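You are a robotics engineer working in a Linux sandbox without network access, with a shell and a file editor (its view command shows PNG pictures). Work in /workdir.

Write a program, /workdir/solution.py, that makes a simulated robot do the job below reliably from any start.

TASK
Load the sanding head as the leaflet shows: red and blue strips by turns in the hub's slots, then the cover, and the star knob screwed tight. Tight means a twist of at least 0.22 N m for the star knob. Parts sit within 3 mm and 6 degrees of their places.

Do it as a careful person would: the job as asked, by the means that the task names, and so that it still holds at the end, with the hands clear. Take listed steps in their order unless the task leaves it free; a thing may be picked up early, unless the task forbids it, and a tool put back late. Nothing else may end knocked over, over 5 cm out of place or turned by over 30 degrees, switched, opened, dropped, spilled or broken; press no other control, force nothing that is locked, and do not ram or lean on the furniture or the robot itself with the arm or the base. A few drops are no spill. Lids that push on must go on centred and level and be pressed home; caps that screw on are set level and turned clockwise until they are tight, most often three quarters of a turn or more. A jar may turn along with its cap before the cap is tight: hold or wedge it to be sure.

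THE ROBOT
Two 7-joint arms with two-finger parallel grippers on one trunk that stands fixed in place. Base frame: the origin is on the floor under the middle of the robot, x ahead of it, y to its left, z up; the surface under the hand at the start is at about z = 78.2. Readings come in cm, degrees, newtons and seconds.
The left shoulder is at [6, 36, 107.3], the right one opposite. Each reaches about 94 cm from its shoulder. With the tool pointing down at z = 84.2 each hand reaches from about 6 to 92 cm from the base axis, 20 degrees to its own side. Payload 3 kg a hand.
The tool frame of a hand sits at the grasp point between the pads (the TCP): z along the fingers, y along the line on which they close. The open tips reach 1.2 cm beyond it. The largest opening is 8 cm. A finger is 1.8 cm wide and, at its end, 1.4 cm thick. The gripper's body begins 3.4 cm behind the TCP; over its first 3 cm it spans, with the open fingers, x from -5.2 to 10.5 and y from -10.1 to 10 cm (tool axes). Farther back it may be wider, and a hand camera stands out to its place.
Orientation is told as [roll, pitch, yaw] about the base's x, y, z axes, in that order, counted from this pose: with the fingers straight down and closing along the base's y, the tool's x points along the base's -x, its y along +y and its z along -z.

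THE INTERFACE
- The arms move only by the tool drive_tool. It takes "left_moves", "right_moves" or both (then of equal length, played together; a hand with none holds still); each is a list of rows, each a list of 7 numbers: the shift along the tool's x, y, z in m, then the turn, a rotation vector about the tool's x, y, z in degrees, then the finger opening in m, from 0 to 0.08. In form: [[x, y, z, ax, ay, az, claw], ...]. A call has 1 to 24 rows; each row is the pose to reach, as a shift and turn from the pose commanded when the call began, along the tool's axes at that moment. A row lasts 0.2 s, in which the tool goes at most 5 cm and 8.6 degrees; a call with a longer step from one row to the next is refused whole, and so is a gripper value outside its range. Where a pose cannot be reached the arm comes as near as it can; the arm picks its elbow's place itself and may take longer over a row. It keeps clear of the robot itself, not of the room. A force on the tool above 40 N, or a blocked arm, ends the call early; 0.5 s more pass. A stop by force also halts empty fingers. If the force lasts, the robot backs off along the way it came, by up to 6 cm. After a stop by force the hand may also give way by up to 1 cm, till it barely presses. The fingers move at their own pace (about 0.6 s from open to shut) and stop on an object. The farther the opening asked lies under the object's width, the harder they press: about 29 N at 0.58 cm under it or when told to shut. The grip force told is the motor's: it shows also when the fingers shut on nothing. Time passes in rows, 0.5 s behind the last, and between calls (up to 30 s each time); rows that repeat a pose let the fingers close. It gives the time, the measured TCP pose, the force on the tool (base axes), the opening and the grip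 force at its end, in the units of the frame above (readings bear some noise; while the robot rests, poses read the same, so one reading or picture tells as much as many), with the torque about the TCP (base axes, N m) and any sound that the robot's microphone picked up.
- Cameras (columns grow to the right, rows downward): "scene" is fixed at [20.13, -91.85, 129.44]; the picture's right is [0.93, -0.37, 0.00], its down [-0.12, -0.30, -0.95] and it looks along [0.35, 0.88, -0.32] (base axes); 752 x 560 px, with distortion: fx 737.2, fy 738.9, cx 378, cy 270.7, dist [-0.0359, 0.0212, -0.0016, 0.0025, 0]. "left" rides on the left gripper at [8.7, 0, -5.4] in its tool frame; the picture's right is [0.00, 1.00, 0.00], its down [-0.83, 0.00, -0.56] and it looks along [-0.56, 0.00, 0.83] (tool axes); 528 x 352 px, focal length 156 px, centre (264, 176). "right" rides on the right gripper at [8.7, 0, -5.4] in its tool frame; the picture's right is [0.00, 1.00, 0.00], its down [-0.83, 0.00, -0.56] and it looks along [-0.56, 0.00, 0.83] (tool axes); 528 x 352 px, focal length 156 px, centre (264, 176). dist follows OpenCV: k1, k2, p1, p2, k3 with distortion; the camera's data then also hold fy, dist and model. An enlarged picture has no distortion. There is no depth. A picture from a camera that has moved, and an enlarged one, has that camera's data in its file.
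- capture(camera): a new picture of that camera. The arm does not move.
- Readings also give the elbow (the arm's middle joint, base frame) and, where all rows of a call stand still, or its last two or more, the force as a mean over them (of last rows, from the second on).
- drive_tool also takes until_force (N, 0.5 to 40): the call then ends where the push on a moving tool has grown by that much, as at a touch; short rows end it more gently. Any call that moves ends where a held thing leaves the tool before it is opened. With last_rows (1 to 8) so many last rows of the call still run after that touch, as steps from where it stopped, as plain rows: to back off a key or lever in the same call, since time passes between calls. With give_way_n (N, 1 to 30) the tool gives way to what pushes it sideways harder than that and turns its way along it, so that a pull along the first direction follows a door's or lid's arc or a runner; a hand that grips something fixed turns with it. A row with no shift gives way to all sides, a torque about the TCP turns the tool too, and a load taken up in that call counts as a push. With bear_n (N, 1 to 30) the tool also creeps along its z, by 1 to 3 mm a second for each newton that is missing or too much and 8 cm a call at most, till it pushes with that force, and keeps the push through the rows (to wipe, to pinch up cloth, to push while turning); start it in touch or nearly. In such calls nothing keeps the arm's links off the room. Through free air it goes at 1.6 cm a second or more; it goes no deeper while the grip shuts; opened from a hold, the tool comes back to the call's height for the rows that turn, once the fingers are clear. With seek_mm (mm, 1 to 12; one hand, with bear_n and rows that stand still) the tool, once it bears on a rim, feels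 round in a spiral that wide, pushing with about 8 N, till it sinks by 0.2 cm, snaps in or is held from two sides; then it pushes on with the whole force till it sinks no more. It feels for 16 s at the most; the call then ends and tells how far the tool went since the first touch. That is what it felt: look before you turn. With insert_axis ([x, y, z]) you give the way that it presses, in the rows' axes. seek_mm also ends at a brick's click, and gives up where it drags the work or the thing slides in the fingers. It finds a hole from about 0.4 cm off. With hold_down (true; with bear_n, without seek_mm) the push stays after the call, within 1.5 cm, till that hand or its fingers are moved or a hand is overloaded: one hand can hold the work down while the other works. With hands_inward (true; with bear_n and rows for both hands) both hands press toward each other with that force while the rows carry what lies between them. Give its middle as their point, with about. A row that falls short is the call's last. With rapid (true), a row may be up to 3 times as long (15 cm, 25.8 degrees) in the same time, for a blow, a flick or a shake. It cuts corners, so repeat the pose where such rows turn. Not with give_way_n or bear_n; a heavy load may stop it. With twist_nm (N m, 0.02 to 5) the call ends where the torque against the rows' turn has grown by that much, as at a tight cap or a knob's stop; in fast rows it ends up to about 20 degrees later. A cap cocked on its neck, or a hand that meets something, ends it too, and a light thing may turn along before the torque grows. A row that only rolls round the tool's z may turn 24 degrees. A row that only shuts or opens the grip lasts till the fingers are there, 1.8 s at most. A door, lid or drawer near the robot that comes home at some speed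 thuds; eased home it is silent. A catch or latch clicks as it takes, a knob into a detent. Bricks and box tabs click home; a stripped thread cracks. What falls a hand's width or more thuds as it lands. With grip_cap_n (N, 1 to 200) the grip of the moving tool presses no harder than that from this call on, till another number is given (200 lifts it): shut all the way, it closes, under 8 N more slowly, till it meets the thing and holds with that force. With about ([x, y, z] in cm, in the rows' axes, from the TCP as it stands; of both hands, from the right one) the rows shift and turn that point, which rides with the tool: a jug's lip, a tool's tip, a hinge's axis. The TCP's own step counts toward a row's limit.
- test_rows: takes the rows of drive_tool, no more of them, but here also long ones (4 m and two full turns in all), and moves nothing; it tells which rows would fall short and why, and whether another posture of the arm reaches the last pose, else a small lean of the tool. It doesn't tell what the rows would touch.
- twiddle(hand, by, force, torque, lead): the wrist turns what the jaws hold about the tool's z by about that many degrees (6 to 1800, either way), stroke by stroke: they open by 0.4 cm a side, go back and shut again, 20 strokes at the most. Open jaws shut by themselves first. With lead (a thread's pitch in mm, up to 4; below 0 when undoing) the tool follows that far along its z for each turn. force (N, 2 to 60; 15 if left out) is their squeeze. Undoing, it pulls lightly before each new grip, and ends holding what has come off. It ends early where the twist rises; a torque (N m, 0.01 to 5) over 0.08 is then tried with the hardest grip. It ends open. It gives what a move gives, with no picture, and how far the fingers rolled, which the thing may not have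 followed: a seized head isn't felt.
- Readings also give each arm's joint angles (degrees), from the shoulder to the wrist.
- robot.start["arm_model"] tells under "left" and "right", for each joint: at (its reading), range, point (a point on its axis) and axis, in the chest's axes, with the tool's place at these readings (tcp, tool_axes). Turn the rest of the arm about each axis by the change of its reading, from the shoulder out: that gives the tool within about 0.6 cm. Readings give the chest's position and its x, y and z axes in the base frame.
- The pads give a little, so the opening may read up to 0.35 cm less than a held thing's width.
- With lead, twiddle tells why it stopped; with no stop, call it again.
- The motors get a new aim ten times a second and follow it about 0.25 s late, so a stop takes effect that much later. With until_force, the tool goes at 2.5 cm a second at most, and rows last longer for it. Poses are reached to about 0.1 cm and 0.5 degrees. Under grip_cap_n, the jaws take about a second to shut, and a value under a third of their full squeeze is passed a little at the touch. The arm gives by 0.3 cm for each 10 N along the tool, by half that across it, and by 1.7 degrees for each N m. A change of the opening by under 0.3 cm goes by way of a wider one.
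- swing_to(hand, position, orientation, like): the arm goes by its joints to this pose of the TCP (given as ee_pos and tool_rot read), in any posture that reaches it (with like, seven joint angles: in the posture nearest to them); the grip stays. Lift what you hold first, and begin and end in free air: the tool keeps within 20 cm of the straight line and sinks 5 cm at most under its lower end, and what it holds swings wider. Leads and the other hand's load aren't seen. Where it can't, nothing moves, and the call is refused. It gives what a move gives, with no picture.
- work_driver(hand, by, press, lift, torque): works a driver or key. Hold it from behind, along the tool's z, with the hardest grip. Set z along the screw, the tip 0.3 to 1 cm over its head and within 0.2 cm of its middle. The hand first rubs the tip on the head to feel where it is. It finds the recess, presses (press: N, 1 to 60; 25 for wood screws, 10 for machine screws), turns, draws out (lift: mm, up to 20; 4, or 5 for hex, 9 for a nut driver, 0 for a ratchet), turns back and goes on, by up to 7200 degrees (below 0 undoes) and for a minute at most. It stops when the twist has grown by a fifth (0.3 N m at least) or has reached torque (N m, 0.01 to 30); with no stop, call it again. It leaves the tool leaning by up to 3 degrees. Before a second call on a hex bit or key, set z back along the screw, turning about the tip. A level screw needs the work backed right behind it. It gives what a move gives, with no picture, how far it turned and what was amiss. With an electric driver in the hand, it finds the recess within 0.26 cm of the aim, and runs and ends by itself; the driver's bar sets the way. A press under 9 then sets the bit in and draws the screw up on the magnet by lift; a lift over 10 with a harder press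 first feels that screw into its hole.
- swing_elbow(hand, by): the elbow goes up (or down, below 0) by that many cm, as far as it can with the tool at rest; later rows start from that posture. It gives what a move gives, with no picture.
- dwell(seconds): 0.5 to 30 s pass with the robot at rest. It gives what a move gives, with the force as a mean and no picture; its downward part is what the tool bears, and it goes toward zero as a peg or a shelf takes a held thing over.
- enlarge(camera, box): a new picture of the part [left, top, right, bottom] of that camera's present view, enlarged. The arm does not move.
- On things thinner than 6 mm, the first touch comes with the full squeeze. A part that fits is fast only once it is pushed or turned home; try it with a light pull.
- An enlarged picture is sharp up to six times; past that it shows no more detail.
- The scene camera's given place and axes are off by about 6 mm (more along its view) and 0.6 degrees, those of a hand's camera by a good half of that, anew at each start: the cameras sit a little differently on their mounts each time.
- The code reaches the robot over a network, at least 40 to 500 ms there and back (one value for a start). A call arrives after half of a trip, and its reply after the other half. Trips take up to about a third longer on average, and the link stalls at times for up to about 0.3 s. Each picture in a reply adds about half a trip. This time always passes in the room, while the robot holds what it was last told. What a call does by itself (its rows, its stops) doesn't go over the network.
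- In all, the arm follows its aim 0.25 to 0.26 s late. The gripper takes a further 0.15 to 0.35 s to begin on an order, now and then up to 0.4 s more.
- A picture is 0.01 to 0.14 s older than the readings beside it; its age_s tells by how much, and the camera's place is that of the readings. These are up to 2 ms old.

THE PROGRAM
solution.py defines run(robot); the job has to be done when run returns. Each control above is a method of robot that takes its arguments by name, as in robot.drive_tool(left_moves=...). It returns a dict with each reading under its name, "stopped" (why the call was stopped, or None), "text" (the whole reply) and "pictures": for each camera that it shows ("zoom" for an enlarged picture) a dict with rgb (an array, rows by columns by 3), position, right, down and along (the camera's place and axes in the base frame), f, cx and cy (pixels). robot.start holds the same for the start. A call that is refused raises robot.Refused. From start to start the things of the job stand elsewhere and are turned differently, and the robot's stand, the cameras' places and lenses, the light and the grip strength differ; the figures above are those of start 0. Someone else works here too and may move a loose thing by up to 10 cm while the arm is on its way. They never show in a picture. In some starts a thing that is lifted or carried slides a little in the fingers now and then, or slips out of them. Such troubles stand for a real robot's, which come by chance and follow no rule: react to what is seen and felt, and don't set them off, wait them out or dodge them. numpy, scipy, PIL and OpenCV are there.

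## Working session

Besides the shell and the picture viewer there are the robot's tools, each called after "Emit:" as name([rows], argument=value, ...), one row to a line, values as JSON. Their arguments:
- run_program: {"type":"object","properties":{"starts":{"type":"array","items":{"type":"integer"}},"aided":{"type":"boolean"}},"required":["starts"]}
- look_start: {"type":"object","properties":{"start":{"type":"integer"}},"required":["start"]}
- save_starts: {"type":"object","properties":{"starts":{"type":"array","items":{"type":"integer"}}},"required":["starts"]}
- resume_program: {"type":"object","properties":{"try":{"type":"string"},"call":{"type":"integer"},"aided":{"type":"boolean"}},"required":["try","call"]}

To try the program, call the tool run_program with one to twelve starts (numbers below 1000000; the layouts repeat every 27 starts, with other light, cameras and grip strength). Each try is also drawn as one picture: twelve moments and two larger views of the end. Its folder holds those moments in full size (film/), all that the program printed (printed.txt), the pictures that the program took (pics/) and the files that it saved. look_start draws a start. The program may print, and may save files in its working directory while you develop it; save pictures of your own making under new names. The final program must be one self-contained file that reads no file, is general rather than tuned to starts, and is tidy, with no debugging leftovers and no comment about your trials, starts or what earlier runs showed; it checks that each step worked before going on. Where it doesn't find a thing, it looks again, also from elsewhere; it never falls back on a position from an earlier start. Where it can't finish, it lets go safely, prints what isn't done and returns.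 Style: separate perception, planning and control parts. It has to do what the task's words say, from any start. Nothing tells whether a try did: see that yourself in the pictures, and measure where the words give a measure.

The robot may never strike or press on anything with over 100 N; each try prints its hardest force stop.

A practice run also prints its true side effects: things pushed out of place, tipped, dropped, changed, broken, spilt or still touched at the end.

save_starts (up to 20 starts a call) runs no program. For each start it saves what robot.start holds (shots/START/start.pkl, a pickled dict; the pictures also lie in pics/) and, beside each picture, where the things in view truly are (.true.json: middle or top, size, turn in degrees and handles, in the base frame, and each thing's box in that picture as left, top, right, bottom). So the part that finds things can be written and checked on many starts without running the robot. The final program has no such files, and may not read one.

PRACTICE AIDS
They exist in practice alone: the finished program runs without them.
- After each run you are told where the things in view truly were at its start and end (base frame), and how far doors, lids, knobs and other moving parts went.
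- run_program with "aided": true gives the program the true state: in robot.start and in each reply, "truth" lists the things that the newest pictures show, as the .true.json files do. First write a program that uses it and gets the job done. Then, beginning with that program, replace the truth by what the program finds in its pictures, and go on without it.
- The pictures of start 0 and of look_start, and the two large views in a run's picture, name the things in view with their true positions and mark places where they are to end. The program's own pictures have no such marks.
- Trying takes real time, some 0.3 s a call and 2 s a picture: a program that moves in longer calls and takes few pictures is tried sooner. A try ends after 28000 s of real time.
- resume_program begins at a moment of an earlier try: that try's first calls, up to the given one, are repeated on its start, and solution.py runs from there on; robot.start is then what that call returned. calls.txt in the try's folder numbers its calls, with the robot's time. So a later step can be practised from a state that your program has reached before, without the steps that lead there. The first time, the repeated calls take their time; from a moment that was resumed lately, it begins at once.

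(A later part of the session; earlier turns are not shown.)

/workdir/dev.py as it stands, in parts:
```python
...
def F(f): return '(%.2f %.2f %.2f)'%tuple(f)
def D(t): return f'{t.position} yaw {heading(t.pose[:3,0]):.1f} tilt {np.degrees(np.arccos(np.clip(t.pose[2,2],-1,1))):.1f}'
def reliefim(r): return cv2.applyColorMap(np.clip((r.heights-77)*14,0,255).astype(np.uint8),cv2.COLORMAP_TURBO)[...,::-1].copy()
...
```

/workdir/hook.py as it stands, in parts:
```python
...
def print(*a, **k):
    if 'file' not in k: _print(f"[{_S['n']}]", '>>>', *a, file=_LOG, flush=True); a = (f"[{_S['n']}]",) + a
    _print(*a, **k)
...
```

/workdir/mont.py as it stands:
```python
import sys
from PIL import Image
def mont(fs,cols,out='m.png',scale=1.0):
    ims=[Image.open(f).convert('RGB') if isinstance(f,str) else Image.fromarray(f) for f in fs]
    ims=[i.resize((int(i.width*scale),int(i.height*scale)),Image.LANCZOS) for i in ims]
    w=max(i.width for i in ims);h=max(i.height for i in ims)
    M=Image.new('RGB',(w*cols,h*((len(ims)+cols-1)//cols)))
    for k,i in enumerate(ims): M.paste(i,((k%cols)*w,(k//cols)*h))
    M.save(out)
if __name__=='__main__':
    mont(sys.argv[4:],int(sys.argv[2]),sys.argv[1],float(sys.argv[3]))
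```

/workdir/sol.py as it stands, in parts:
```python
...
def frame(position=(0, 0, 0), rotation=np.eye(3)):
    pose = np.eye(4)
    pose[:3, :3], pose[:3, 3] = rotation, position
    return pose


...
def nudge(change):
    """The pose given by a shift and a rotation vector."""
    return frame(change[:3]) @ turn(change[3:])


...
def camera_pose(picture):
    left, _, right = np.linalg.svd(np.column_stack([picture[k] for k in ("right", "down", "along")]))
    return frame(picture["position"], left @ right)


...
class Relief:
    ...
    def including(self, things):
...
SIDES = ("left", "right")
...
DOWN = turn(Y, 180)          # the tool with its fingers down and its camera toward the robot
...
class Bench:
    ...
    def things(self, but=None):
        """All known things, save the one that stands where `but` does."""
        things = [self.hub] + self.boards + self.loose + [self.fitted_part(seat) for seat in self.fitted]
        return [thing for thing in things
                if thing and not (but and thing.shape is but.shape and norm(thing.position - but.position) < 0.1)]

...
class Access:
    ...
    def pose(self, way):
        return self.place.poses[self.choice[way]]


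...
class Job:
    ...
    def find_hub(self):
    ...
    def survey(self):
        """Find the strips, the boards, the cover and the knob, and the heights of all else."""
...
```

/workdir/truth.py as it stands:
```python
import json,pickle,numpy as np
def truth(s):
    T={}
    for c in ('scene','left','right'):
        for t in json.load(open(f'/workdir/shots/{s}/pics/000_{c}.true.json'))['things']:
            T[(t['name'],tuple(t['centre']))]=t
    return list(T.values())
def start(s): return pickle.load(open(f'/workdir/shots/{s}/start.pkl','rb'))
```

```bash
cd /workdir && ls runs/038_start118/pics/*.png | xargs -n1 basename | sed 's/.png//' | tr '\n' ' '; echo; cat runs/038_start118/pics/000_left.json; echo; cat $(ls runs/038_start118/pics/*zoom.json | head -1); echo; grep -n "PLAN" runs/039_start118/log.txt | cut -c1-200
```

```text
000_left 000_right 000_scene 004_zoom 007_zoom 010_zoom 017_zoom 020_zoom 023_zoom 027_right 030_right 032_right 034_right 037_right 039_right 045_left 047_left 050_left 052_left 054_left 057_left 060_zoom 062_zoom 065_zoom 070_zoom 073_zoom 075_zoom 078_zoom 084_zoom 091_zoom 094_zoom 099_zoom 105_zoom 108_zoom 115_zoom 121_zoom 127_zoom 135_zoom 140_zoom 146_zoom 152_zoom 157_zoom 160_zoom 166_zoom 172_zoom 177_zoom 183_zoom 189_zoom 191_zoom 198_zoom 205_zoom 208_zoom 214_zoom 220_zoom 222_zoom 224_zoom 226_zoom 228_left 231_left 233_left 235_left 237_left 239_left 243_zoom 246_zoom 248_zoom 250_zoom 252_zoom 255_zoom 259_left 261_left 263_left 265_left 267_left 269_left 274_zoom 276_zoom 278_zoom 
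{"position": [42.71, 16.44, 112.11], "right": [-0.0001, 1.0, 0.0003], "down": [0.8273, 0.0, 0.5617], "along": [0.5617, 0.0003, -0.8273], "f": 155.5, "cx": 264.0, "cy": 176.0, "age_s": 0.037}
{"position": [58.76, -6.15, 98.94], "right": [-0.4633, 0.8862, 0.0017], "down": [0.7328, 0.382, 0.5631], "along": [0.4983, 0.2621, -0.8264], "f": 480.2, "cx": 369.0, "cy": 200.7, "age_s": 0.034}
52:[57 t144 r161] PLAN #18 right w0.7 c0.0 red  [ 65.37 -21.63  81.57] yaw -91.2 tilt 0.1 -> 8 lean 0/0 spare 19.7/17.6 roll -30/55 3s
67:[70 t175 r197] PLAN #23 right w0.7 c0.0 red  [ 69.98 -21.7   81.57] yaw -90.9 tilt 0.3 -> 0 lean 0/0 spare 15.3/14.3 roll -32/-23 2s
81:[82 t202 r230] PLAN #28 right w0.7 c0.0 red  [60.53  9.46 81.57] yaw -91.7 tilt 0.1 -> 6 lean 0/0 spare 10.0/12.5 roll -4/131 2s
97:[95 t234 r273] PLAN #34 left w0.7 c0.0 red  [74.31  9.03 81.54] yaw -91.9 tilt 0.1 -> 4 lean 0/0 spare 7.1/6.3 roll 25/-128 2s
116:[112 t277 r323] PLAN #39 right w5.2 c3.0 red  [ 74.56 -21.79  81.57] yaw -91.2 tilt 0.1 -> 2 lean 5/5 spare 12.4/9.2 roll 59/-7 2s
134:[128 t313 r365] PLAN #44 right w0.7 c0.0 blue [ 60.79 -21.58  81.55] yaw -91.9 tilt 0.1 -> 9 lean 0/0 spare 24.1/16.9 roll -29/16 2s
148:[140 t339 r401] PLAN #49 left w0.7 c0.0 blue [65.07  9.34 81.59] yaw -91.8 tilt 0.1 -> 7 lean 0/0 spare 15.7/12.3 roll 22/118 1s
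165:[155 t378 r446] PLAN #54 left w0.7 c0.0 blue [69.68  9.19 81.58] yaw -91.5 tilt 0.2 -> 3 lean 5/5 spare 12.1/4.3 roll 29/-97 1s
180:[168 t408 r483] PLAN #59 left w5.2 c3.0 blue [78.95  8.9  81.52] yaw -92.5 tilt 0.3 -> 5 lean 5/5 spare 4.6/8.1 roll -64/107 1s
195:[181 t436 r521] PLAN #64 none (1, 2)
217:[207 t492 r581] PLAN #72 right w5.2 c3.0 blue [ 79.12 -21.81  81.58] yaw -90.8 tilt 0.3 -> blue [47.48 -8.   80.65] yaw 180.0 tilt 0.0 lean 10/10 spare 9.4/28.3 roll -121/2 1s
230:[219 t521 r608] PLAN #75 right w0.7 c0.0 blue [47.48 -8.   80.65] yaw 180.0 tilt 0.0 -> 1 lean 0/0 spare 30.8/10.7 roll 79/-59 0s
259:[238 t564 r672] PLAN #91 left w2.8 c0.0 cove [63.03 23.3  79.91] yaw -118.9 tilt 0.1 -> 10 lean 0/0 spare 22.0/6.8 roll 16/-4 0s
282:[260 t635 r740] PLAN #98 right w3.5 c0.0 star [ 72.47 -35.51  80.36] yaw -119.7 tilt 0.2 -> 11 lean 0/0 spare 13.9/11.8 roll -15/-3 0s
```

```bash
cd /workdir && cat src/b_perception.py
```

```text
# =============================================================================
# Perception: from pictures to poses; nothing here moves the robot
# =============================================================================

Matches = namedtuple("Matches", "points pixels normals found outline offsets")
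Fit = namedtuple("Fit", "outline edges area")

FREE = (1.0, 1.0, 1.0, 15, 15, 15)          # how far a pose may be off: cm along and degrees about x, y, z
UPRIGHT = (1.0, 1.0, 0.03, 0.2, 0.2, 15)
LEVEL = (1.0, 1.0, 1.0, 1, 1, 10)

# Changes of pose from which a fit is tried again if it came out poor.
SHOVED = lattice((-0.9, 0, 0.9), (-0.9, 0, 0.9), [0], [0], [0], [0])
SLID = lattice((-0.6, 0, 0.6), [0], (0, 0.7), [0], (-10, 0, 10), [0])       # between the pads, in the tool's axes
MISJUDGED = 0.8 * np.concatenate([np.eye(3, 6), -np.eye(3, 6)])


def camera_pose(picture):
    left, _, right = np.linalg.svd(np.column_stack([picture[k] for k in ("right", "down", "along")]))
    return frame(picture["position"], left @ right)


class View:
    """A picture with its camera's pose and the gripper that stands in it."""

    def __init__(self, picture, mount_error=np.eye(4), gripper=()):
        self.rgb = picture["rgb"]
        self.pose = camera_pose(picture) @ mount_error
        self.focal = picture["f"]
        self.centre = np.array([picture["cx"], picture["cy"]]) - 0.5
        self.size = np.array(self.rgb.shape[1::-1])
        self.gripper = list(gripper)

    @property
    def eye(self):
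        return self.pose[:3, 3]

    @property
    def matrix(self):
        """Takes a direction in the base frame to homogeneous pixels."""
        lens = np.array([[self.focal, 0, self.centre[0]], [0, self.focal, self.centre[1]], [0, 0, 1]])
        return lens @ self.pose[:3, :3].T

    def project(self, points):
        local = (points - self.eye) @ self.pose[:3, :3]
        return self.centre + self.focal * local[..., :2] / np.maximum(local[..., 2:], 1e-3)

    def rays(self, pixels):
        return unit(np.column_stack([(pixels - self.centre) / self.focal, np.ones(len(pixels))]) @ self.pose[:3, :3].T)

    def holds(self, pixels, margin=3):
        return ((pixels > margin) & (pixels < self.size - 1 - margin)).all(-1)

    def overlooks(self, point):
        """Whether the camera is high enough above a level face at this point to measure it."""
        return unit(self.eye - point)[2] > math.sin(math.radians(18))

    def pixels_per_cm(self, point):
        return self.focal / max(3.0, (point - self.eye) @ self.pose[:3, 2])

    @cached_property
    def lab(self):
        return cv2.GaussianBlur(cv2.cvtColor(self.rgb.astype(np.float32) / 255, cv2.COLOR_RGB2Lab), (0, 0), 0.8)

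    @cached_property
    def tones(self):
        """Redness, coolness and lightness as log ratios, counted from those of the bench's wood."""
        red, green, blue = cv2.split(np.log(cv2.GaussianBlur(self.rgb.astype(np.float32), (0, 0), 0.6) + 8))
        tones = np.stack([red - green, blue - red, green])
        wood = (tones[0] < 0.4) & (tones[1] < -0.27) & (tones[1] > -0.8)
        usual = np.median(tones[:, wood], 1) if wood.mean() > 0.03 else np.array([0.17, -0.44, 4.8])
        return tones - usual.astype(np.float32)[:, None, None]

    def contrast(self, look):
        """A picture that is higher on surfaces of this look than beside them."""
        redness, coolness, lightness = self.tones
        return {RED: 1.6 * redness + 0.6 * coolness, BLUE: coolness, BLACK: -lightness - redness,
                METAL: lightness + redness + coolness}[look]

    def evidence(self, look):
        """From -1 (not this look) to 1 (this look), for each pixel."""
        _, coolness, lightness = self.tones
        red = self.contrast(RED) - 0.36
        blue = np.minimum(coolness - 0.78, coolness - 0.62 - 0.7 * lightness)
        grey = coolness - 0.25
        unpainted = -np.maximum(red, blue)
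        margin = {RED: red, BLUE: blue,
                  BLACK: np.minimum(np.maximum(np.minimum(grey, 0.3 - lightness), -0.9 - lightness), unpainted),
                  METAL: np.minimum(np.minimum(grey, lightness + 0.2), unpainted)}[look]
        return np.clip(margin / 0.1, -1, 1)


def sample(image, pixels, mode=cv2.INTER_LINEAR):
    """The picture's values at a two-dimensional array of pixels; zero outside it."""
    return cv2.remap(image, np.clip(pixels, -9, 9000).astype(np.float32), None, mode)


# ---- Fitting a model to the edges in pictures -------------------------------

def visible_edges(thing, view, others):
    """Edge points in sight, with their pixels, normals and the side on which the thing's look lies."""
    edges = thing.shape.edges
    sight = edges.points - apply(inv(thing.pose), view.eye)
    front_a, front_b = dot(sight, edges.normal_a) < 0, dot(sight, edges.normal_b) < 0
    sharp = dot(edges.normal_a, edges.normal_b) < 0.8
    shown = np.where(sharp, front_a | front_b, front_a ^ front_b)
    shown &= np.abs(dot(unit(sight), edges.tangents)) < 0.98
    points = apply(thing.pose, edges.points)
    pixels = view.project(points)
    shown &= view.holds(pixels)
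    scene = [thing] + list(others) + view.gripper
    depth, _ = first_hit(scene, view.eye, view.rays(pixels[shown]))
    shown[shown] = depth > norm(sight[shown], axis=1) - 0.05
    points, pixels = points[shown], pixels[shown]
    along = unit(view.project(points + 0.01 * edges.tangents[shown] @ thing.pose[:3, :3].T) - pixels)
    normals = np.column_stack([along[:, 1], -along[:, 0]])
    ahead, behind = (first_hit(scene, view.eye, view.rays(pixels + step * normals))[1] == thing.look
                     for step in (1.2, -1.2))
    return points, pixels, normals, ahead.astype(int) - behind


def match_edges(thing, view, others, reach):
    """Seek each visible edge point's edge in the picture, up to `reach` cm to either side."""
    points, pixels, normals, side = visible_edges(thing, view, others)
    if len(points) == 0:
        return Matches(points, pixels, normals, side > 0, side > 0, side * 1.0)
    span = max(2.0, reach * view.pixels_per_cm(thing.position))
    steps = np.arange(-math.ceil(span) - 1.5, math.ceil(span) + 1.6, 0.5)
    lines = pixels[:, None] + steps[:, None] * normals[:, None]
    colours = sample(view.lab, lines, cv2.INTER_CUBIC)
    slope = norm(colours[:, 3:-1] - colours[:, 1:-3], axis=2)
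    before, peak, after = slope[:, :-2], slope[:, 1:-1], slope[:, 2:]
    contrast = sample(view.contrast(thing.look), lines)
    rise = (contrast[:, 6:] - contrast[:, :-6]) * side[:, None]
    score = np.where(side[:, None] == 0, 1.0, np.clip(rise / 0.4, 0, 1) * (rise > 0.06))
    score = score * np.sqrt(peak) * (peak >= after) * (peak > before) * (peak > 1.0)
    score *= np.exp(-0.5 * (steps[3:-3] / span) ** 2) * view.holds(lines[:, 3:-3])
    best = np.arange(len(points)), score.argmax(1)
    bend = np.minimum(before[best] - 2 * peak[best] + after[best], -1e-6)
    offsets = steps[3:-3][best[1]] + np.clip(0.25 * (before[best] - after[best]) / bend, -0.5, 0.5)
    return Matches(points, pixels + offsets[:, None] * normals, normals, score[best] > 0, side != 0, offsets)


def refine(thing, views, others, slack=FREE, about=None, reaches=(0.5, 0.4, 0.25, 0.15, 0.07, 0.04)):
    """The thing, moved so that its edges lie on those in the views.

    `slack` says how far it may be off along and about the axes of the frame `about`.
    """
    about = frame(thing.position) if about is None else about
    local, change = inv(about) @ thing.pose, np.zeros(6)
    for reach in reaches:
        rows, misses = [], []
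        for view in views:
            match = match_edges(thing, view, others, reach)
            used = match.found & (match.outline | (reach < 0.1))
            points = match.points[used]
            own = apply(inv(about), points)
            moved = np.array([view.project(apply(about @ nudge(0.01 * axis), own)) for axis in np.eye(6)])
            scale = max(0.7, reach * view.pixels_per_cm(thing.position) / 4)
            rows.append(dot(moved - view.project(points), match.normals[used]).T / 0.01 / scale)
            misses.append(match.offsets[used] / scale)
        rows, misses = np.concatenate(rows), np.concatenate(misses)
        prior, step = 4 / np.square(slack), np.zeros(6)
        for softness in (9, 4, 2, 1, 1):
            weights = 1 / (1 + (misses - rows @ step) ** 2 / softness)
            pull = rows.T @ (weights * misses) - prior * change
            step = np.linalg.solve(rows.T * weights @ rows + np.diag(prior), pull)
        change += step
        thing = thing.at(about @ nudge(change) @ local)
    return thing


def assess(thing, views, others):
    """The shares of the thing's outline, of all its edges and of its area that the views bear out."""
    outline, edges, area = [], [], []
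    tolerance = 0.04 if len(views) == 1 else 0.06
    for view in views:
        match = match_edges(thing, view, others, 1.5 * tolerance)
        close = match.found & (np.abs(match.offsets) < max(1.0, tolerance * view.pixels_per_cm(thing.position)))
        outline += list(close[match.outline])
        edges += list(close)
        corners = view.project(thing.corners)
        pixels = lattice(*np.linspace(corners.min(0), corners.max(0), 32).T)
        pixels = pixels[view.holds(pixels)]
        hidden_at = first_hit(list(others) + view.gripper, view.eye, view.rays(pixels))[0]
        hits = [first_hit([thing], view.eye, view.rays(pixels + step)) for step in lattice(both(1.5), both(1.5))]
        inside = np.all([(look == thing.look) & (depth < hidden_at) for depth, look in hits], 0)
        if inside.any():
            area += list(sample(view.evidence(thing.look), pixels[inside][None])[0] > -0.9)
    return Fit(*(sum(hits) / max(len(hits), 15) for hits in (outline, edges, area)))


def convincing(fit):
    return fit.outline > 0.55 and fit.edges > 0.45 and sum(fit) > 1.7


def best_fit(guesses, views, others, slack=FREE, about=None):
    """Refine each guess, and give the one that the views bear out best, with its fit."""
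    things = [refine(guess, views, others, slack, about) for guess in guesses]
    return max(((thing, assess(thing, views, others)) for thing in things), key=lambda pair: sum(pair[1]))


def track(thing, views, others, slack, changes, about=None):
    """The thing as the views show it near its supposed pose, with its fit."""
    about = frame(thing.position) if about is None else about
    seen, fit = best_fit([thing], views, others, slack, about)
    if sum(fit) < 2.4:
        guesses = [thing.at(about @ nudge(change) @ inv(about) @ thing.pose) for change in changes]
        rival, rival_fit = best_fit(guesses, views, others, slack, about)
        if sum(rival_fit) > sum(fit) + 0.1:
            return rival, rival_fit
    return seen, fit


# ---- Finding things with no good guess --------------------------------------

def hub_guesses(views, low, high, scale, count):
    """The likeliest poses of the hub within a rectangle, by the pattern of its top face."""
    xs, ys = (np.arange(a - 4.4, b + 4.4, 1 / scale) for a, b in zip(low, high))
    plane = lattice(xs, ys, [HUB_TOP_Z]).reshape(len(xs), len(ys), 3)
    images = [sample(view.contrast(METAL), view.project(plane)) for view in views]
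    half = int(4.4 * scale)
    ticks = np.arange(-half, half + 1) / scale
    in_sight = np.array([view.holds(view.project(plane[half:-half, half:-half])) for view in views])
    yaws, scores = np.arange(-108, -72, 4.0), []
    for yaw in yaws:
        _, look = first_hit([Thing(HUB, turn(Z, yaw))], 300 * Z, unit(lattice(ticks, ticks, [-300])))
        pattern = cv2.GaussianBlur((look == METAL).reshape(len(ticks), -1).astype(np.float32), (0, 0), 1.0)
        likeness = [cv2.matchTemplate(image, pattern, cv2.TM_CCOEFF_NORMED) for image in images]
        scores.append((np.maximum(likeness, 0) ** 3 * in_sight).sum(0))
    best, guesses = np.max(scores, 0), []
    for _ in range(count):
        i, j = np.unravel_index(best.argmax(), best.shape)
        yaw = yaws[np.argmax([score[i, j] for score in scores])]
        guesses.append(Thing(HUB, frame(plane[i + half, j + half]) @ turn(Z, yaw), METAL))
        cv2.circle(best, (int(j), int(i)), half, -1, -1)
    return guesses


def calibrate(sightings):
    """The error of a hand camera's mount and the hub, from (view, hub as it appears there) pairs."""
    data = []
    for view, hub in sightings:
        match = match_edges(hub, view, [], 0.05)
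        data.append((view, apply(inv(hub.pose), match.points[match.found]),
                     match.pixels[match.found], match.normals[match.found], heading(hub.pose[:3, 0])))
    first = sightings[0][1]
    yaw = heading(first.pose[:3, 0])

    def hub_pose(x):
        return frame((x[6], x[7], HUB_TOP_Z)) @ turn(Z, x[8])

    def misses(x):
        out = [x[:6] / 0.3]
        for view, points, pixels, normals, seen_yaw in data:
            slots_on = seen_yaw - yaw - wrapped(seen_yaw - yaw, 360 / SLOTS)
            seeming = view.pose @ inv(nudge(x[:6])) @ inv(view.pose) @ hub_pose(x) @ turn(Z, slots_on)
            out.append(dot(view.project(apply(seeming, points)) - pixels, normals))
        return np.concatenate(out)

    result = least_squares(misses, np.r_[np.zeros(6), first.position[:2], yaw], loss="soft_l1")
    return nudge(result.x[:6]), first.at(hub_pose(result.x))


def unexplained(view, look, others, rays, height):
    """The evidence along rays; NaN where they meet a known thing that has the same look or is above this height."""
    pixels, flat = view.project(view.eye + rays), rays.reshape(-1, 3)
    depth, looks = first_hit(list(others) + view.gripper, view.eye, flat)
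    known = (looks == look) | (view.eye[2] + np.minimum(depth, 1e3) * flat[:, 2] > height)
    return np.where(known.reshape(rays.shape[:2]) | ~view.holds(pixels, 1), np.nan, sample(view.evidence(look), pixels))


def likely_places(look, views, others, clutter, low, high, heights):
    """Scored points, the best first, at which the views agree on a patch of this look that is nothing known."""
    xs, ys = (np.arange(a, b, 0.5) for a, b in zip(low, high))
    support, bulky = Relief().including(others).widened(2.0), clutter.bulky().widened(2.0)
    blur, strictness = (4.0, 2) if look == METAL else (2.0, 4)       # the cover is large, and dull from afar
    layers = []
    for z in heights:
        points = lattice(xs, ys, [z]).reshape(len(xs), len(ys), 3)
        votes = np.full((len(views), len(xs), len(ys)), -1.0, np.float32)
        hinted = sum(sample(view.evidence(look), view.project(points)) > 0 for view in views) >= 2
        hinted &= z < support.height(points) + 4.5
        if hinted.any():
            for vote, view in zip(votes, views):
                vote[hinted] = unexplained(view, look, others, unit(points[hinted][:, None] - view.eye), z + 0.2)[:, 0]
        agreed = np.clip(np.nansum(votes + 1, 0) / (2 * np.isfinite(votes).sum(0) + 1), 0, 1) ** strictness
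        agreed *= np.where(bulky.height(points) > BENCH_Z + 1, 0.2, 1.0)
        layers.append(cv2.GaussianBlur(agreed, (0, 0), blur) - cv2.GaussianBlur(agreed, (0, 0), 3.5 * blur))
    best = np.max(layers, 0)
    peaks = np.argwhere((best == ndimage.maximum_filter(best, 7)) & (best > 0.05))
    peaks = sorted(peaks, key=lambda cell: -best[tuple(cell)])
    return [(best[i, j], np.array([xs[i], ys[j], heights[np.argmax([layer[i, j] for layer in layers])]]))
            for i, j in peaks]


def pose_guesses(look, views, others, place, attitudes, spread, count, cell=0.25):
    """The poses near a place whose silhouettes agree best with the views, one for each attitude."""
    shape = SHAPES[look]
    shifts = lattice(*(np.arange(-half, half + 0.01, cell) for half in spread))
    inner, border = math.ceil(1.1 * shape.radius / cell), math.ceil(norm(spread) / cell) + 1
    ticks = np.arange(-inner - border, inner + border + 1) * cell
    windows = []
    for view in views:
        sight = place - view.eye
        across = unit(np.cross(view.pose[:3, 1], sight))
        axes = np.array([across, np.cross(unit(sight), across)])
        rays = unit(sight + lattice(ticks, ticks) @ axes).reshape(len(ticks), len(ticks), 3)
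        evidence = np.nan_to_num(unexplained(view, look, others, rays, place[2] + 1)).astype(np.float32)
        cells = tuple(np.round(shifts @ axes.T / cell).astype(int).T + border)
        windows.append((sight, rays[border:-border, border:-border].reshape(-1, 3), evidence, cells))
    ranked = []
    for attitude in attitudes:
        rotation, score = attitude[:3, :3], 0
        for sight, rays, evidence, cells in windows:
            pattern = shape.cast(-sight @ rotation, rays @ rotation)[1] == look
            pattern = pattern.reshape(2 * inner + 1, -1).astype(np.float32)
            score = score + cv2.matchTemplate(evidence, pattern, cv2.TM_CCORR)[cells]
        ranked.append((score.max(), part(look, frame(place + shifts[score.argmax()]) @ attitude)))
    return [thing for _, thing in sorted(ranked, key=lambda pair: -pair[0])[:count]]


def directions(step, farthest):
    """Rotations that tip z evenly to all sides, by up to `farthest` degrees."""
    for tilt in np.arange(0, farthest + 1, step):
        count = max(1, round(360 * math.sin(math.radians(tilt)) / step))
        for k in range(count):
            yield turn(Z, 360 * k / count) @ turn(X, tilt)


def all_attitudes(look):
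    """The ways in which a part may lie, save those that its symmetry makes alike."""
    if look == METAL:
        return list(directions(12, 180))
    if look == BLACK:
        return [tip @ turn(Z, spin) for tip in directions(15, 180) for spin in (0, 15, 30, 45)]
    return [tip @ turn(Z, spin) @ turn(X, 90) for tip in directions(15, 90) for spin in range(0, 360, 15)]


def lookalikes(thing):
    """The thing in the poses that its silhouette hardly tells apart."""
    if thing.look in (RED, BLUE):       # the painted face is nearly square
        middle, angles = frame(-0.25 * X), (0, 90, 180, 270)
    else:                               # the disc hides the boss, the star hides the stem
        middle, angles = frame((-0.6 if thing.look == METAL else 0.72) * Z), (0, 180)
    return [thing.at(thing.pose @ middle @ turn(Y, angle) @ inv(middle)) for angle in angles]


def has_room(thing, others):
    """Whether a part could be where it seems to be: neither sunk into the bench nor inside something else."""
    points = apply(thing.pose, PART_SKINS[thing.look])
    depths = [BENCH_Z - points[:, 2]] + [other.shape.depth(apply(inv(other.pose), points)) for other in others]
    return np.mean(np.max(depths, 0) > 0.25) < 0.3


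def in_sight(thing, views, others):
    """Whether enough of a part shows to go by."""
    shown, at_best = (sum(len(visible_edges(thing, view, hiding)[0]) for view in views) for hiding in (others, []))
    return shown > 0.2 * at_best


def upright_guesses(colour, views, others, place):
    """A strip as it may stand in a pocket near a place: either way round."""
    attitudes = [turn(Z, yaw) for yaw in range(0, 360, 6)]
    guess, = pose_guesses(colour, views, others, np.r_[place[:2], POCKET_Z], attitudes, (2, 2, 0), 1, cell=0.2)
    return [guess, guess.at(guess.pose @ frame(-0.5 * X) @ turn(Z, 180))]


def recognise(look, views, others, place):
    """The part that close views show near a place, in whatever attitude; or None."""
    guesses = pose_guesses(look, views, others, place, all_attitudes(look), (2.4, 2.4, 2.1), 40, cell=0.3)
    attitudes = [frame(rotation=guess.pose[:3, :3]) for guess in guesses]
    guesses = pose_guesses(look, views, others, guesses[0].position, attitudes, (0.9, 0.9, 0.9), 5, cell=0.15)
    if look in (RED, BLUE):
        guesses += upright_guesses(look, views, others, place)
    thing, _ = best_fit(guesses, views, others)
    thing, _ = best_fit(lookalikes(thing), views, others)
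    thing, fit = track(thing, views, others, FREE, MISJUDGED, thing.pose)
    return thing if convincing(fit) and has_room(thing, others) and in_sight(thing, views, others) else None


def standing_strips(views, hub):
    """The strips that stand upright round the hub, as wide views show them."""
    middle, strips = hub.position[:2], []
    for colour in (RED, BLUE):
        leads = likely_places(colour, views, [hub], Relief(), middle - (22, 34), middle + (22, 34), [POCKET_Z + 1])
        for _, place in leads:
            if all(norm(place[:2] - strip.position[:2]) > 3.2 for strip in strips):
                near = sorted(views, key=lambda view: norm(view.eye - place))[:4]
                strip, fit = best_fit(upright_guesses(colour, near, [hub], place), near, [hub] + strips, UPRIGHT)
                if fit.area > 0.5:
                    strips.append(strip)
    return strips


def boards_under(strips, hub):
    """The parts boards, from the rows in which their strips stand."""
    boards = []
    for strip in strips:
        offsets = apply(inv(strip.pose), [other.position for other in strips])
        row = apply(strip.pose, offsets[(np.abs(offsets[:, 0]) < 3) & (np.abs(offsets[:, 1]) < 2.4 * POCKET_PITCH)])
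        if len(row) == 5:
            middle = np.r_[row.mean(0)[:2], POCKET_Z]
            along = np.linalg.svd(row - row.mean(0))[2][0]
            pose = frame(middle) @ turn(Z, heading(along) + 90)
            boards.append(Thing(BOARDS[1 if pose[:3, 0] @ (middle - hub.position) > 0 else -1], pose))
    return boards


# ---- The heights of everything else on the bench ----------------------------

class Relief:
    """Heights over the bench on a grid."""

    CELL = 0.2
    LOW, HIGH = np.array([20.0, -75.0]), np.array([125.0, 75.0])

    def __init__(self, heights=None):
        cells = np.round((self.HIGH - self.LOW) / self.CELL).astype(int)
        self.heights = np.full(cells, BENCH_Z, np.float32) if heights is None else heights

    def cells(self, points):
        index = ((points[..., :2] - self.LOW) / self.CELL).astype(np.int32)
        return tuple(np.clip(index[..., k], 0, self.heights.shape[k] - 1) for k in (0, 1))

    def height(self, points):
        return self.heights[self.cells(points)]

    def overlap(self, points):
        """How deep the deepest of these points lies under the surface."""
        return float((self.height(points) - points[:, 2]).max())

    def including(self, things):
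        heights = self.heights.copy()
        for thing in things:
            rows, columns = (np.arange(index.min(), index.max() + 1) for index in self.cells(thing.corners))
            ground = (lattice(rows, columns, [0]) + 0.5) * self.CELL + np.r_[self.LOW, thing.position[2]]
            sky = thing.position + 1000 * Z
            rays = unit(ground - sky)
            tops = sky[2] + first_hit([thing], sky, rays)[0] * rays[:, 2]
            patch = np.ix_(rows, columns)
            heights[patch] = np.maximum(heights[patch], tops.reshape(len(rows), -1))
        return Relief(heights)

    def widened(self, margin):
        size = 2 * round(margin / self.CELL) + 1
        return Relief(cv2.dilate(self.heights, cv2.getStructuringElement(cv2.MORPH_ELLIPSE, (size, size))))

    def bulky(self):
        """Only the bumps that are larger than any part."""
        bumps, _ = ndimage.label(self.heights > BENCH_Z + 1)
        large = np.bincount(bumps.ravel())[bumps] * self.CELL ** 2 > 50
        return Relief(np.where(large, self.heights, np.float32(BENCH_Z)))

    def without(self, things):
        """With the bumps that these things made taken out."""
        tops = Relief().including(things).widened(1.8).heights
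        return Relief(np.where((tops > BENCH_Z) & (self.heights < tops + 2.5), np.float32(BENCH_Z), self.heights))

    def tidied(self, things):
        """With no small bumps on or near these things, and with the gaps in what is left bridged."""
        known = Relief().including(things).widened(3.0).heights > BENCH_Z
        heights = np.where(known, self.bulky().heights, self.heights)
        bridged = cv2.morphologyEx(heights, cv2.MORPH_CLOSE, cv2.getStructuringElement(cv2.MORPH_ELLIPSE, (31, 31)))
        return Relief(np.where(known, heights, bridged))


def texture(view):
    """The picture's fine pattern at even contrast, blank where the gripper stands."""
    grey = np.log(view.rgb.astype(np.float32) + 12).mean(2)
    fine = cv2.GaussianBlur(grey, (0, 0), 0.7) - cv2.GaussianBlur(grey, (0, 0), 2.5)
    fine /= np.sqrt(cv2.GaussianBlur(fine * fine, (0, 0), 2.5) + 0.006 ** 2)
    columns, rows = (np.arange(2, size, 4) for size in view.size)
    own = first_hit(view.gripper, view.eye, view.rays(lattice(columns, rows)))[1].reshape(len(columns), -1).T
    own = cv2.dilate(np.ascontiguousarray(own, np.uint8), np.ones((5, 5), np.uint8))
    return fine * (cv2.resize(own, tuple(view.size), interpolation=cv2.INTER_NEAREST) == NOTHING)


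def depth_map(view, pattern, neighbours):
    """Depth for each pixel by a plane sweep against (view, pattern) neighbours; NaN where unsure."""
    back = inv(view.matrix)
    best, depth = np.full(pattern.shape, 1.1, np.float32), np.full(pattern.shape, np.nan, np.float32)
    for nearness in np.linspace(1 / 70, 1 / 11, 130):
        score = 0
        for other, other_pattern in neighbours:
            warp = other.matrix @ (back + nearness * np.outer(view.eye - other.eye, Z))
            seen = cv2.warpPerspective(other_pattern, warp, tuple(view.size),
                                       flags=cv2.INTER_LINEAR | cv2.WARP_INVERSE_MAP)
            score = score + np.maximum(cv2.blur(pattern * seen, (7, 7)), 0.1)
        depth[score > best] = 1 / nearness
        best = np.maximum(best, score)
    return depth


def relief_from(views):
    """What stands on the bench, from the depths on which at least three views agree."""
    patterns = [texture(view) for view in views]
    depths = []
    for view, pattern in zip(views, patterns):
        by_distance = sorted(zip(views, patterns), key=lambda pair: norm(pair[0].eye - view.eye))
        depths.append(depth_map(view, pattern, by_distance[1:5]))
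    cloud = []
    for view, depth in zip(views, depths):
        rows, columns = np.nonzero(np.isfinite(depth))
        rays = np.column_stack([columns, rows, np.ones(len(rows))]) @ inv(view.matrix).T
        points, votes = view.eye + depth[rows, columns, None] * rays, 0
        for other, other_depth in zip(views, depths):
            pixels = other.project(points)
            column, row = np.clip(np.round(pixels), 0, other.size - 1).astype(int).T
            expected = (points - other.eye) @ other.pose[:3, 2]
            votes = votes + (other.holds(pixels, 0) & (np.abs(other_depth[row, column] - expected) < 0.02 * expected))
        cloud.append(points[votes >= 3])
    edges = [np.arange(a, b + 0.01, 0.5) for a, b in zip([*Relief.LOW, BENCH_Z + 1.8], [*Relief.HIGH, BENCH_Z + 30])]
    counts = np.histogramdd(np.concatenate(cloud), edges)[0]
    groups, _ = ndimage.label(counts >= 2, np.ones((3, 3, 3)))
    solid = (groups > 0) & (np.bincount(groups.ravel())[groups] >= 40)     # small specks are false matches
    tops = np.where(solid, edges[2][:-1] + 0.25, BENCH_Z).max(2).astype(np.float32)
    tops = cv2.medianBlur(cv2.morphologyEx(tops, cv2.MORPH_CLOSE, np.ones((3, 3), np.uint8)), 3)
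    return Relief(cv2.resize(tops, Relief().heights.shape[::-1], interpolation=cv2.INTER_NEAREST))
```

```bash
cd /workdir && sed -n '28,52p;195,217p' runs/039_start118/log.txt | grep -v "glide<" | cut -c1-330
cat > replay.py <<'E'
# replay the survey of a run from its saved pictures
from dev import *
import sol,glob,json,sys
from PIL import Image
def load(p):
    d=json.load(open(p[:-4]+'.json')); d['rgb']=np.array(Image.open(p).convert('RGB')); d['name']=p.split('/')[-1]; return d
MOUNT=None
class Fake:
    class Refused(Exception): pass
    def __init__(s,run):
        ps=sorted(glob.glob(f'/workdir/runs/{run}/pics/*.png')); s.q=[p for p in ps if '/000_' not in p]
        st=pickle.load(open(sorted(glob.glob('/workdir/shots/*/start.pkl'))[0],'rb')); s.start=dict(st); s.start['pictures']={c:load(f'/workdir/runs/{run}/pics/000_{c}.png') for c in SIDES}
        s.pose={}; s.w={c:8.0 for c in SIDES}
        for c in SIDES:
            tool=frame(st[c+'_ee_pos'],Rotation.from_euler('xyz',st[c+'_tool_rot'],degrees=True).as_matrix())@DOWN
            mount=inv(tool)@camera_pose(st['pictures'][c]); s.pose[c]=camera_pose(s.start['pictures'][c])@inv(mount)
        s.start.update(s.read())
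    def read(s):
        o={}
        for c in SIDES:
            o[c+'_ee_pos']=s.pose[c][:3,3].tolist(); o[c+'_tool_rot']=Rotation.from_matrix((s.pose[c]@DOWN)[:3,:3]).as_euler('xyz',degrees=True).tolist()
            o[c+'_width']=s.w[c]; o[c+'_moment']=[0,0,0]; o[c+'_elbow']=[0,0,140]
        o['stopped']=None; return o
    def drive_tool(s,**k):
        for c in SIDES:
            if c+'_moves' in k:
                r=np.array(k[c+'_moves'][-1]); s.pose[c]=s.pose[c]@nudge(np.r_[r[:3]*100,r[3:6]]); s.w[c]=r[6]*100
        return s.read()
    def capture(s,camera):
        p=s.q.pop(0); assert camera in p,(p,camera); return dict(pictures={camera:load(p)})
    def enlarge(s,camera,box):
        p=s.q.pop(0); assert 'zoom' in p,p; return dict(pictures={'zoom':load(p)})
if __name__=='__main__':
    _lp=sol.likely_places
    def lp(*a):
        r=_lp(*a); print('places',a[0],[(round(float(a),2),*np.round(b,1).tolist()) for a,b in r[:8]]); return r
    sol.likely_places=lp
    _bf=sol.best_fit
    def bf(*a,**k):
        t,f=_bf(*a,**k); print('  fit',sys._getframe(1).f_code.co_name,t.look,D(t),F(f)); return t,f
    sol.best_fit=bf
    j=Job(Fake(sys.argv[1])); j.find_hub(); j.survey()
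    for t in j.bench.loose: print(t.look,D(t))
    print(len(j.bench.boards), j.robot.q[0])
    Image.fromarray(cv2.resize(reliefim(j.bench.clutter.including(j.bench.things()))[150:450,100:550],None,fx=3,fy=3,interpolation=0)).save('m.png')
E
python replay.py 038_start118
```

```text
[43 t89 r88]   #6 places 1 [(0.44, 74.5, -21.1, 82.6), (0.4, 74.0, 9.4, 82.6), (0.34, 69.5, -21.1, 82.6), (0.25, 60.0, 9.4, 82.6), (0.2, 65.0, -20.6, 82.6)]
[43 t89 r90]   #7 places 2 [(0.43, 79.0, -21.1, 82.6), (0.35, 78.5, 9.4, 82.6), (0.26, 60.5, -20.6, 82.6), (0.25, 69.5, 9.4, 82.6), (0.17, 65.0, 10.4, 82.6)]
[43 t89 r111]   #8 places 4 [(0.25, 63.5, 22.9, 79.6), (0.11, 67.5, -5.1, 87.5), (0.09, 89.0, -55.1, 81.7)]
[49 t119 r132]   #9 recognise
[49 t119 r134]   #10 recognise cove [63.03 23.3  79.91] yaw -118.9 tilt 0.1 (1.00 0.89 1.00) moved 0.07 118.9 | err [-0.07  0.    0.01] true yaw 75.0 tilt 0
[49 t119 r134]   #11 recognise cove [63.03 23.3  79.91] yaw -118.9 tilt 0.1 (1.00 0.89 1.00) moved 0.00 0.0 | err [-0.07  0.    0.01] true yaw 75.0 tilt 0
[49 t119 r134]   #12 recognise cove [63.03 23.3  79.91] yaw -118.9 tilt 0.1 (1.00 0.89 1.00) moved 0.00 0.0 | err [-0.07  0.    0.01] true yaw 75.0 tilt 0
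[49 t119 r135]   #13 places 3 [(0.54, 73.0, -35.6, 80.6), (0.19, 77.0, -55.1, 78.8), (0.18, 67.5, -1.1, 81.7), (0.18, 68.0, -9.1, 81.7), (0.09, 63.5, 21.9, 79.6), (0.08, 87.5, -55.1, 81.7)]
[51 t128 r143]     raise_elbow<park<engage l 0 [42.01, 49.95, 104.17] e  w 8.02 F [0.6, -1.3, 0.3] M [0.06, 0.0, -0.01] q7 -84 elb 137  SHORT 
[57 t144 r157]   #14 recognise
[57 t144 r158]   #15 recognise star [ 72.48 -35.51  81.81] yaw 60.3 tilt 179.5 (0.82 0.66 0.96) moved 0.10 60.3 | err [-0.02 -0.11  1.41] true yaw 120.0 tilt 0
[57 t144 r158]   #16 recognise star [ 72.47 -35.51  80.36] yaw -119.7 tilt 0.2 (0.96 0.93 0.99) moved 0.01 0.3 | err [-0.03 -0.11 -0.04] true yaw 120.0 tilt 0
[57 t144 r158]   #17 recognise star [ 72.47 -35.51  80.36] yaw -119.7 tilt 0.2 (0.96 0.94 0.99) moved 0.00 0.0 | err [-0.03 -0.11 -0.04] true yaw 120.0 tilt 0
[57 t144 r161] PLAN #18 right w0.7 c0.0 red  [ 65.37 -21.63  81.57] yaw -91.2 tilt 0.1 -> 8 lean 0/0 spare 19.7/17.6 roll -30/55 3s
[181 t436 r521] PLAN #64 none (1, 2)
[187 t451 r535]   #65 track_hub hub [67.48 -4.98 86.81] yaw -89.9 tilt 0.0 (1.00 1.00 1.00) moved 0.03 0.0 | err [-0.02  0.02  3.01] true yaw -90.0 tilt 0
[187 t451 r537]   #66 check_seat blue [70.63 -9.25 89.38] yaw -54.7 tilt 0.1 (0.12 0.25 0.02) moved 0.34 0.8 | err [-1.97 -5.95  5.08] true yaw 18.0 tilt 0
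[199 t469 r557]   #67 places 2 [(0.4, 79.5, -21.6, 81.7)]
[207 t492 r575]   #68 recognise
[207 t492 r579]   #69 recognise blue [ 79.12 -21.81  81.58] yaw -90.8 tilt 0.3 (0.92 0.83 0.71) moved 0.07 0.8 | err [ 0.02 -0.11 -0.02] true yaw -91.0 tilt 0
[207 t492 r579]   #70 recognise blue [ 79.12 -21.8   81.58] yaw -90.8 tilt 0.4 (0.92 0.82 0.71) moved 0.00 0.1 | err [ 0.02 -0.1  -0.02] true yaw -91.0 tilt 0
[207 t492 r579]   #71 recognise blue [ 79.12 -21.81  81.58] yaw -90.8 tilt 0.3 (0.91 0.82 0.71) moved 0.00 0.1 | err [ 0.02 -0.11 -0.02] true yaw -91.0 tilt 0
[207 t492 r581] PLAN #72 right w5.2 c3.0 blue [ 79.12 -21.81  81.58] yaw -90.8 tilt 0.3 -> blue [47.48 -8.   80.65] yaw 180.0 tilt 0.0 lean 10/10 spare 9.4/28.3 roll -121/2 1s
  fit calibrate_on_hub 4 [67.35 -4.55 86.7 ] yaw -89.7 tilt 0.4 (1.00 1.00 1.00)
  fit calibrate_on_hub 4 [67.9  -4.94 86.72] yaw -89.7 tilt 0.1 (1.00 1.00 1.00)
  fit calibrate_on_hub 4 [67.35 -5.39 86.73] yaw -89.8 tilt 0.3 (1.00 1.00 1.00)
  fit calibrate_on_hub 4 [67.37 -4.96 87.04] yaw -89.9 tilt 0.2 (1.00 1.00 1.00)
  fit calibrate_on_hub 4 [67.39 -5.24 87.07] yaw -89.9 tilt 0.2 (1.00 1.00 1.00)
  fit calibrate_on_hub 4 [67.61 -5.12 87.06] yaw -89.9 tilt 0.2 (1.00 1.00 1.00)
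places 1 [(0.43, 74.5, -21.1, 82.6), (0.4, 74.0, 9.4, 82.6), (0.34, 69.5, -21.1, 82.6), (0.24, 60.0, 9.4, 82.6), (0.2, 65.0, -20.6, 82.6)]
  fit standing_strips 1 [ 74.53 -21.79  81.58] yaw -91.3 tilt 0.0 (0.75 0.73 0.94)
  fit standing_strips 1 [74.33  9.03 81.54] yaw -91.8 tilt 0.1 (0.70 0.71 0.94)
  fit standing_strips 1 [ 69.95 -21.7   81.57] yaw -90.9 tilt 0.2 (0.78 0.75 0.97)
  fit standing_strips 1 [60.53  9.48 81.56] yaw -91.4 tilt 0.1 (0.73 0.68 0.99)
  fit standing_strips 1 [ 65.33 -21.61  81.58] yaw -91.3 tilt 0.1 (0.82 0.72 0.98)
places 2 [(0.44, 79.0, -21.1, 82.6), (0.34, 78.5, 9.4, 82.6), (0.25, 60.5, -20.6, 82.6), (0.25, 69.5, 9.4, 82.6), (0.16, 65.0, 10.4, 82.6)]
  fit standing_strips 2 [ 79.17 -21.82  81.55] yaw -91.2 tilt 0.3 (0.82 0.75 0.83)
  fit standing_strips 2 [78.96  8.9  81.52] yaw -92.2 tilt 0.3 (0.82 0.78 0.85)
  fit standing_strips 2 [ 60.74 -21.58  81.55] yaw -91.2 tilt 0.1 (0.74 0.68 0.89)
  fit standing_strips 2 [69.69  9.19 81.57] yaw -91.4 tilt 0.3 (0.74 0.75 0.89)
  fit standing_strips 2 [65.07  9.36 81.6 ] yaw -91.8 tilt 0.1 (0.86 0.78 0.92)
places 4 [(0.29, 63.5, 23.4, 79.6), (0.12, 67.5, -5.1, 87.5), (0.1, 89.0, -55.1, 81.7)]
  fit recognise 4 [63.03 23.32 79.91] yaw 0.5 tilt 0.2 (1.00 0.89 1.00)
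  fit recognise 4 [63.03 23.32 79.91] yaw 0.7 tilt 0.2 (1.00 0.89 1.00)
  fit track 4 [63.03 23.32 79.91] yaw 0.7 tilt 0.2 (1.00 0.89 1.00)
places 3 [(0.54, 73.0, -35.6, 80.6), (0.19, 67.5, -1.1, 81.7), (0.19, 77.0, -55.1, 78.8), (0.19, 67.5, -9.1, 81.7), (0.1, 80.5, -44.6, 80.6), (0.09, 63.5, 21.9, 79.6), (0.09, 71.5, -54.1, 78.8), (0.09, 83.0, -53.6, 81.7)]
  fit recognise 3 [ 72.47 -35.5   81.8 ] yaw 120.2 tilt 179.6 (0.82 0.67 0.96)
  fit recognise 3 [ 72.47 -35.5   80.35] yaw -59.7 tilt 0.5 (0.95 0.94 0.99)
  fit track 3 [ 72.47 -35.5   80.35] yaw -59.7 tilt 0.5 (0.95 0.94 0.99)
1 [ 74.53 -21.79  81.58] yaw -91.3 tilt 0.0
1 [74.33  9.03 81.54] yaw -91.8 tilt 0.1
1 [ 69.95 -21.7   81.57] yaw -90.9 tilt 0.2
1 [60.53  9.48 81.56] yaw -91.4 tilt 0.1
1 [ 65.33 -21.61  81.58] yaw -91.3 tilt 0.1
2 [ 79.17 -21.82  81.55] yaw -91.2 tilt 0.3
2 [78.96  8.9  81.52] yaw -92.2 tilt 0.3
2 [ 60.74 -21.58  81.55] yaw -91.2 tilt 0.1
2 [69.69  9.19 81.57] yaw -91.4 tilt 0.3
2 [65.07  9.36 81.6 ] yaw -91.8 tilt 0.1
4 [63.03 23.32 79.91] yaw 0.7 tilt 0.2
3 [ 72.47 -35.5   80.35] yaw -59.7 tilt 0.5
2 /workdir/runs/038_start118/pics/078_zoom.png
```

View /workdir/m.png

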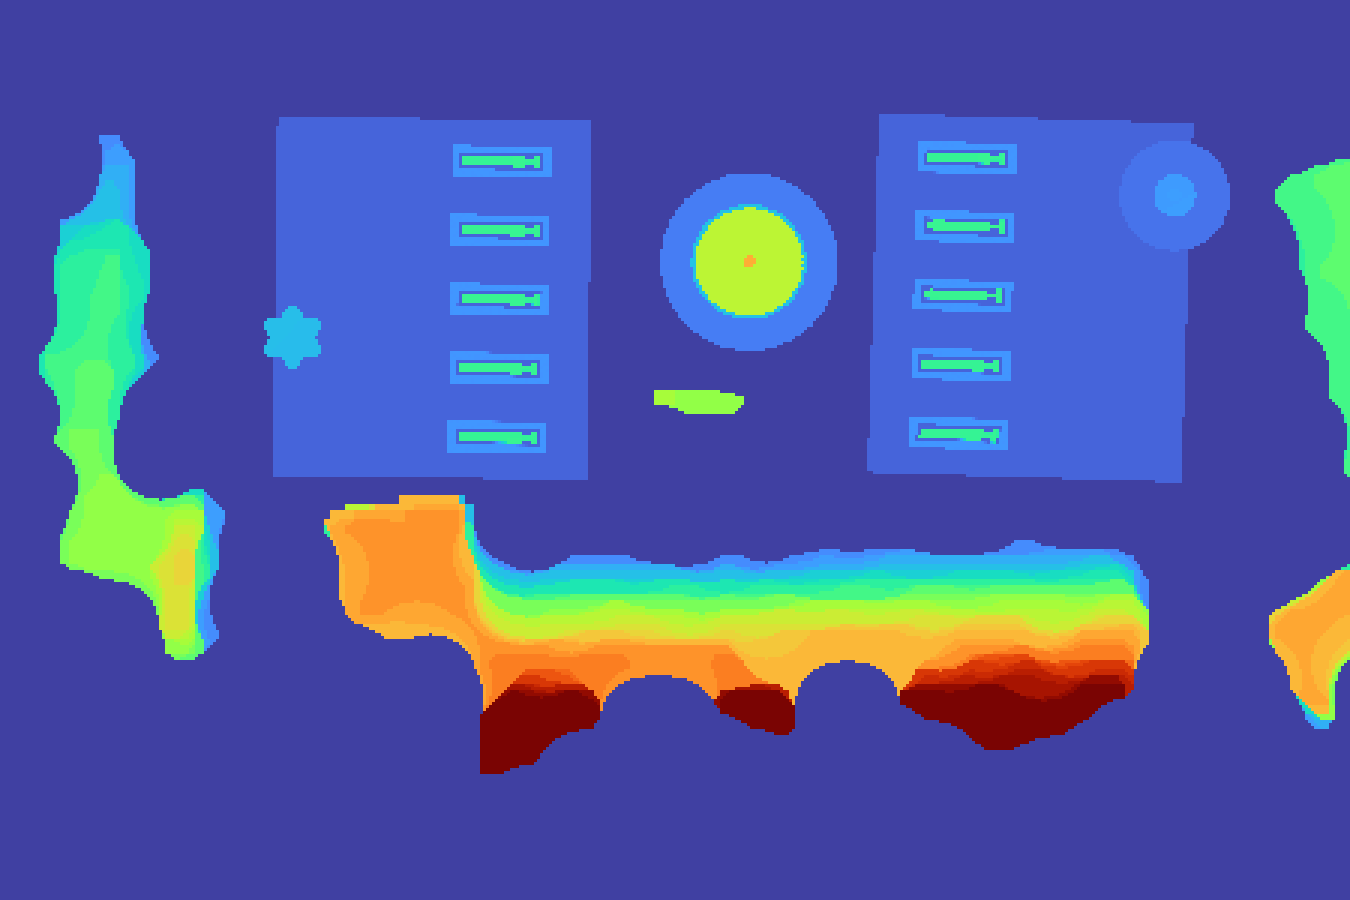

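```bash
cd /workdir && grep -n "HAND\b\|PALM\|FINGER" -A6 src/a_models.py | head -70
```

```text
285:FINGER = finger_shape()
286:PALM, HAND = hand_shapes()
287-
288-
289-def part(look, pose):
290-    return Thing(SHAPES[look], pose, look)
291-
292-
--
298:    return [Thing(PALM, tool)] + [Thing(FINGER, tool @ pose) for pose in finger_poses(opening)]
299-
300-
301-def slot_seat(slot):
302-    """The pose of a seated strip in the hub's frame."""
303-    return turn(Z, 360 / SLOTS * slot) @ frame((SEAT_RADIUS, 0, STRIP_HEIGHT / 2 - SLOT_DEPTH))
304-
```

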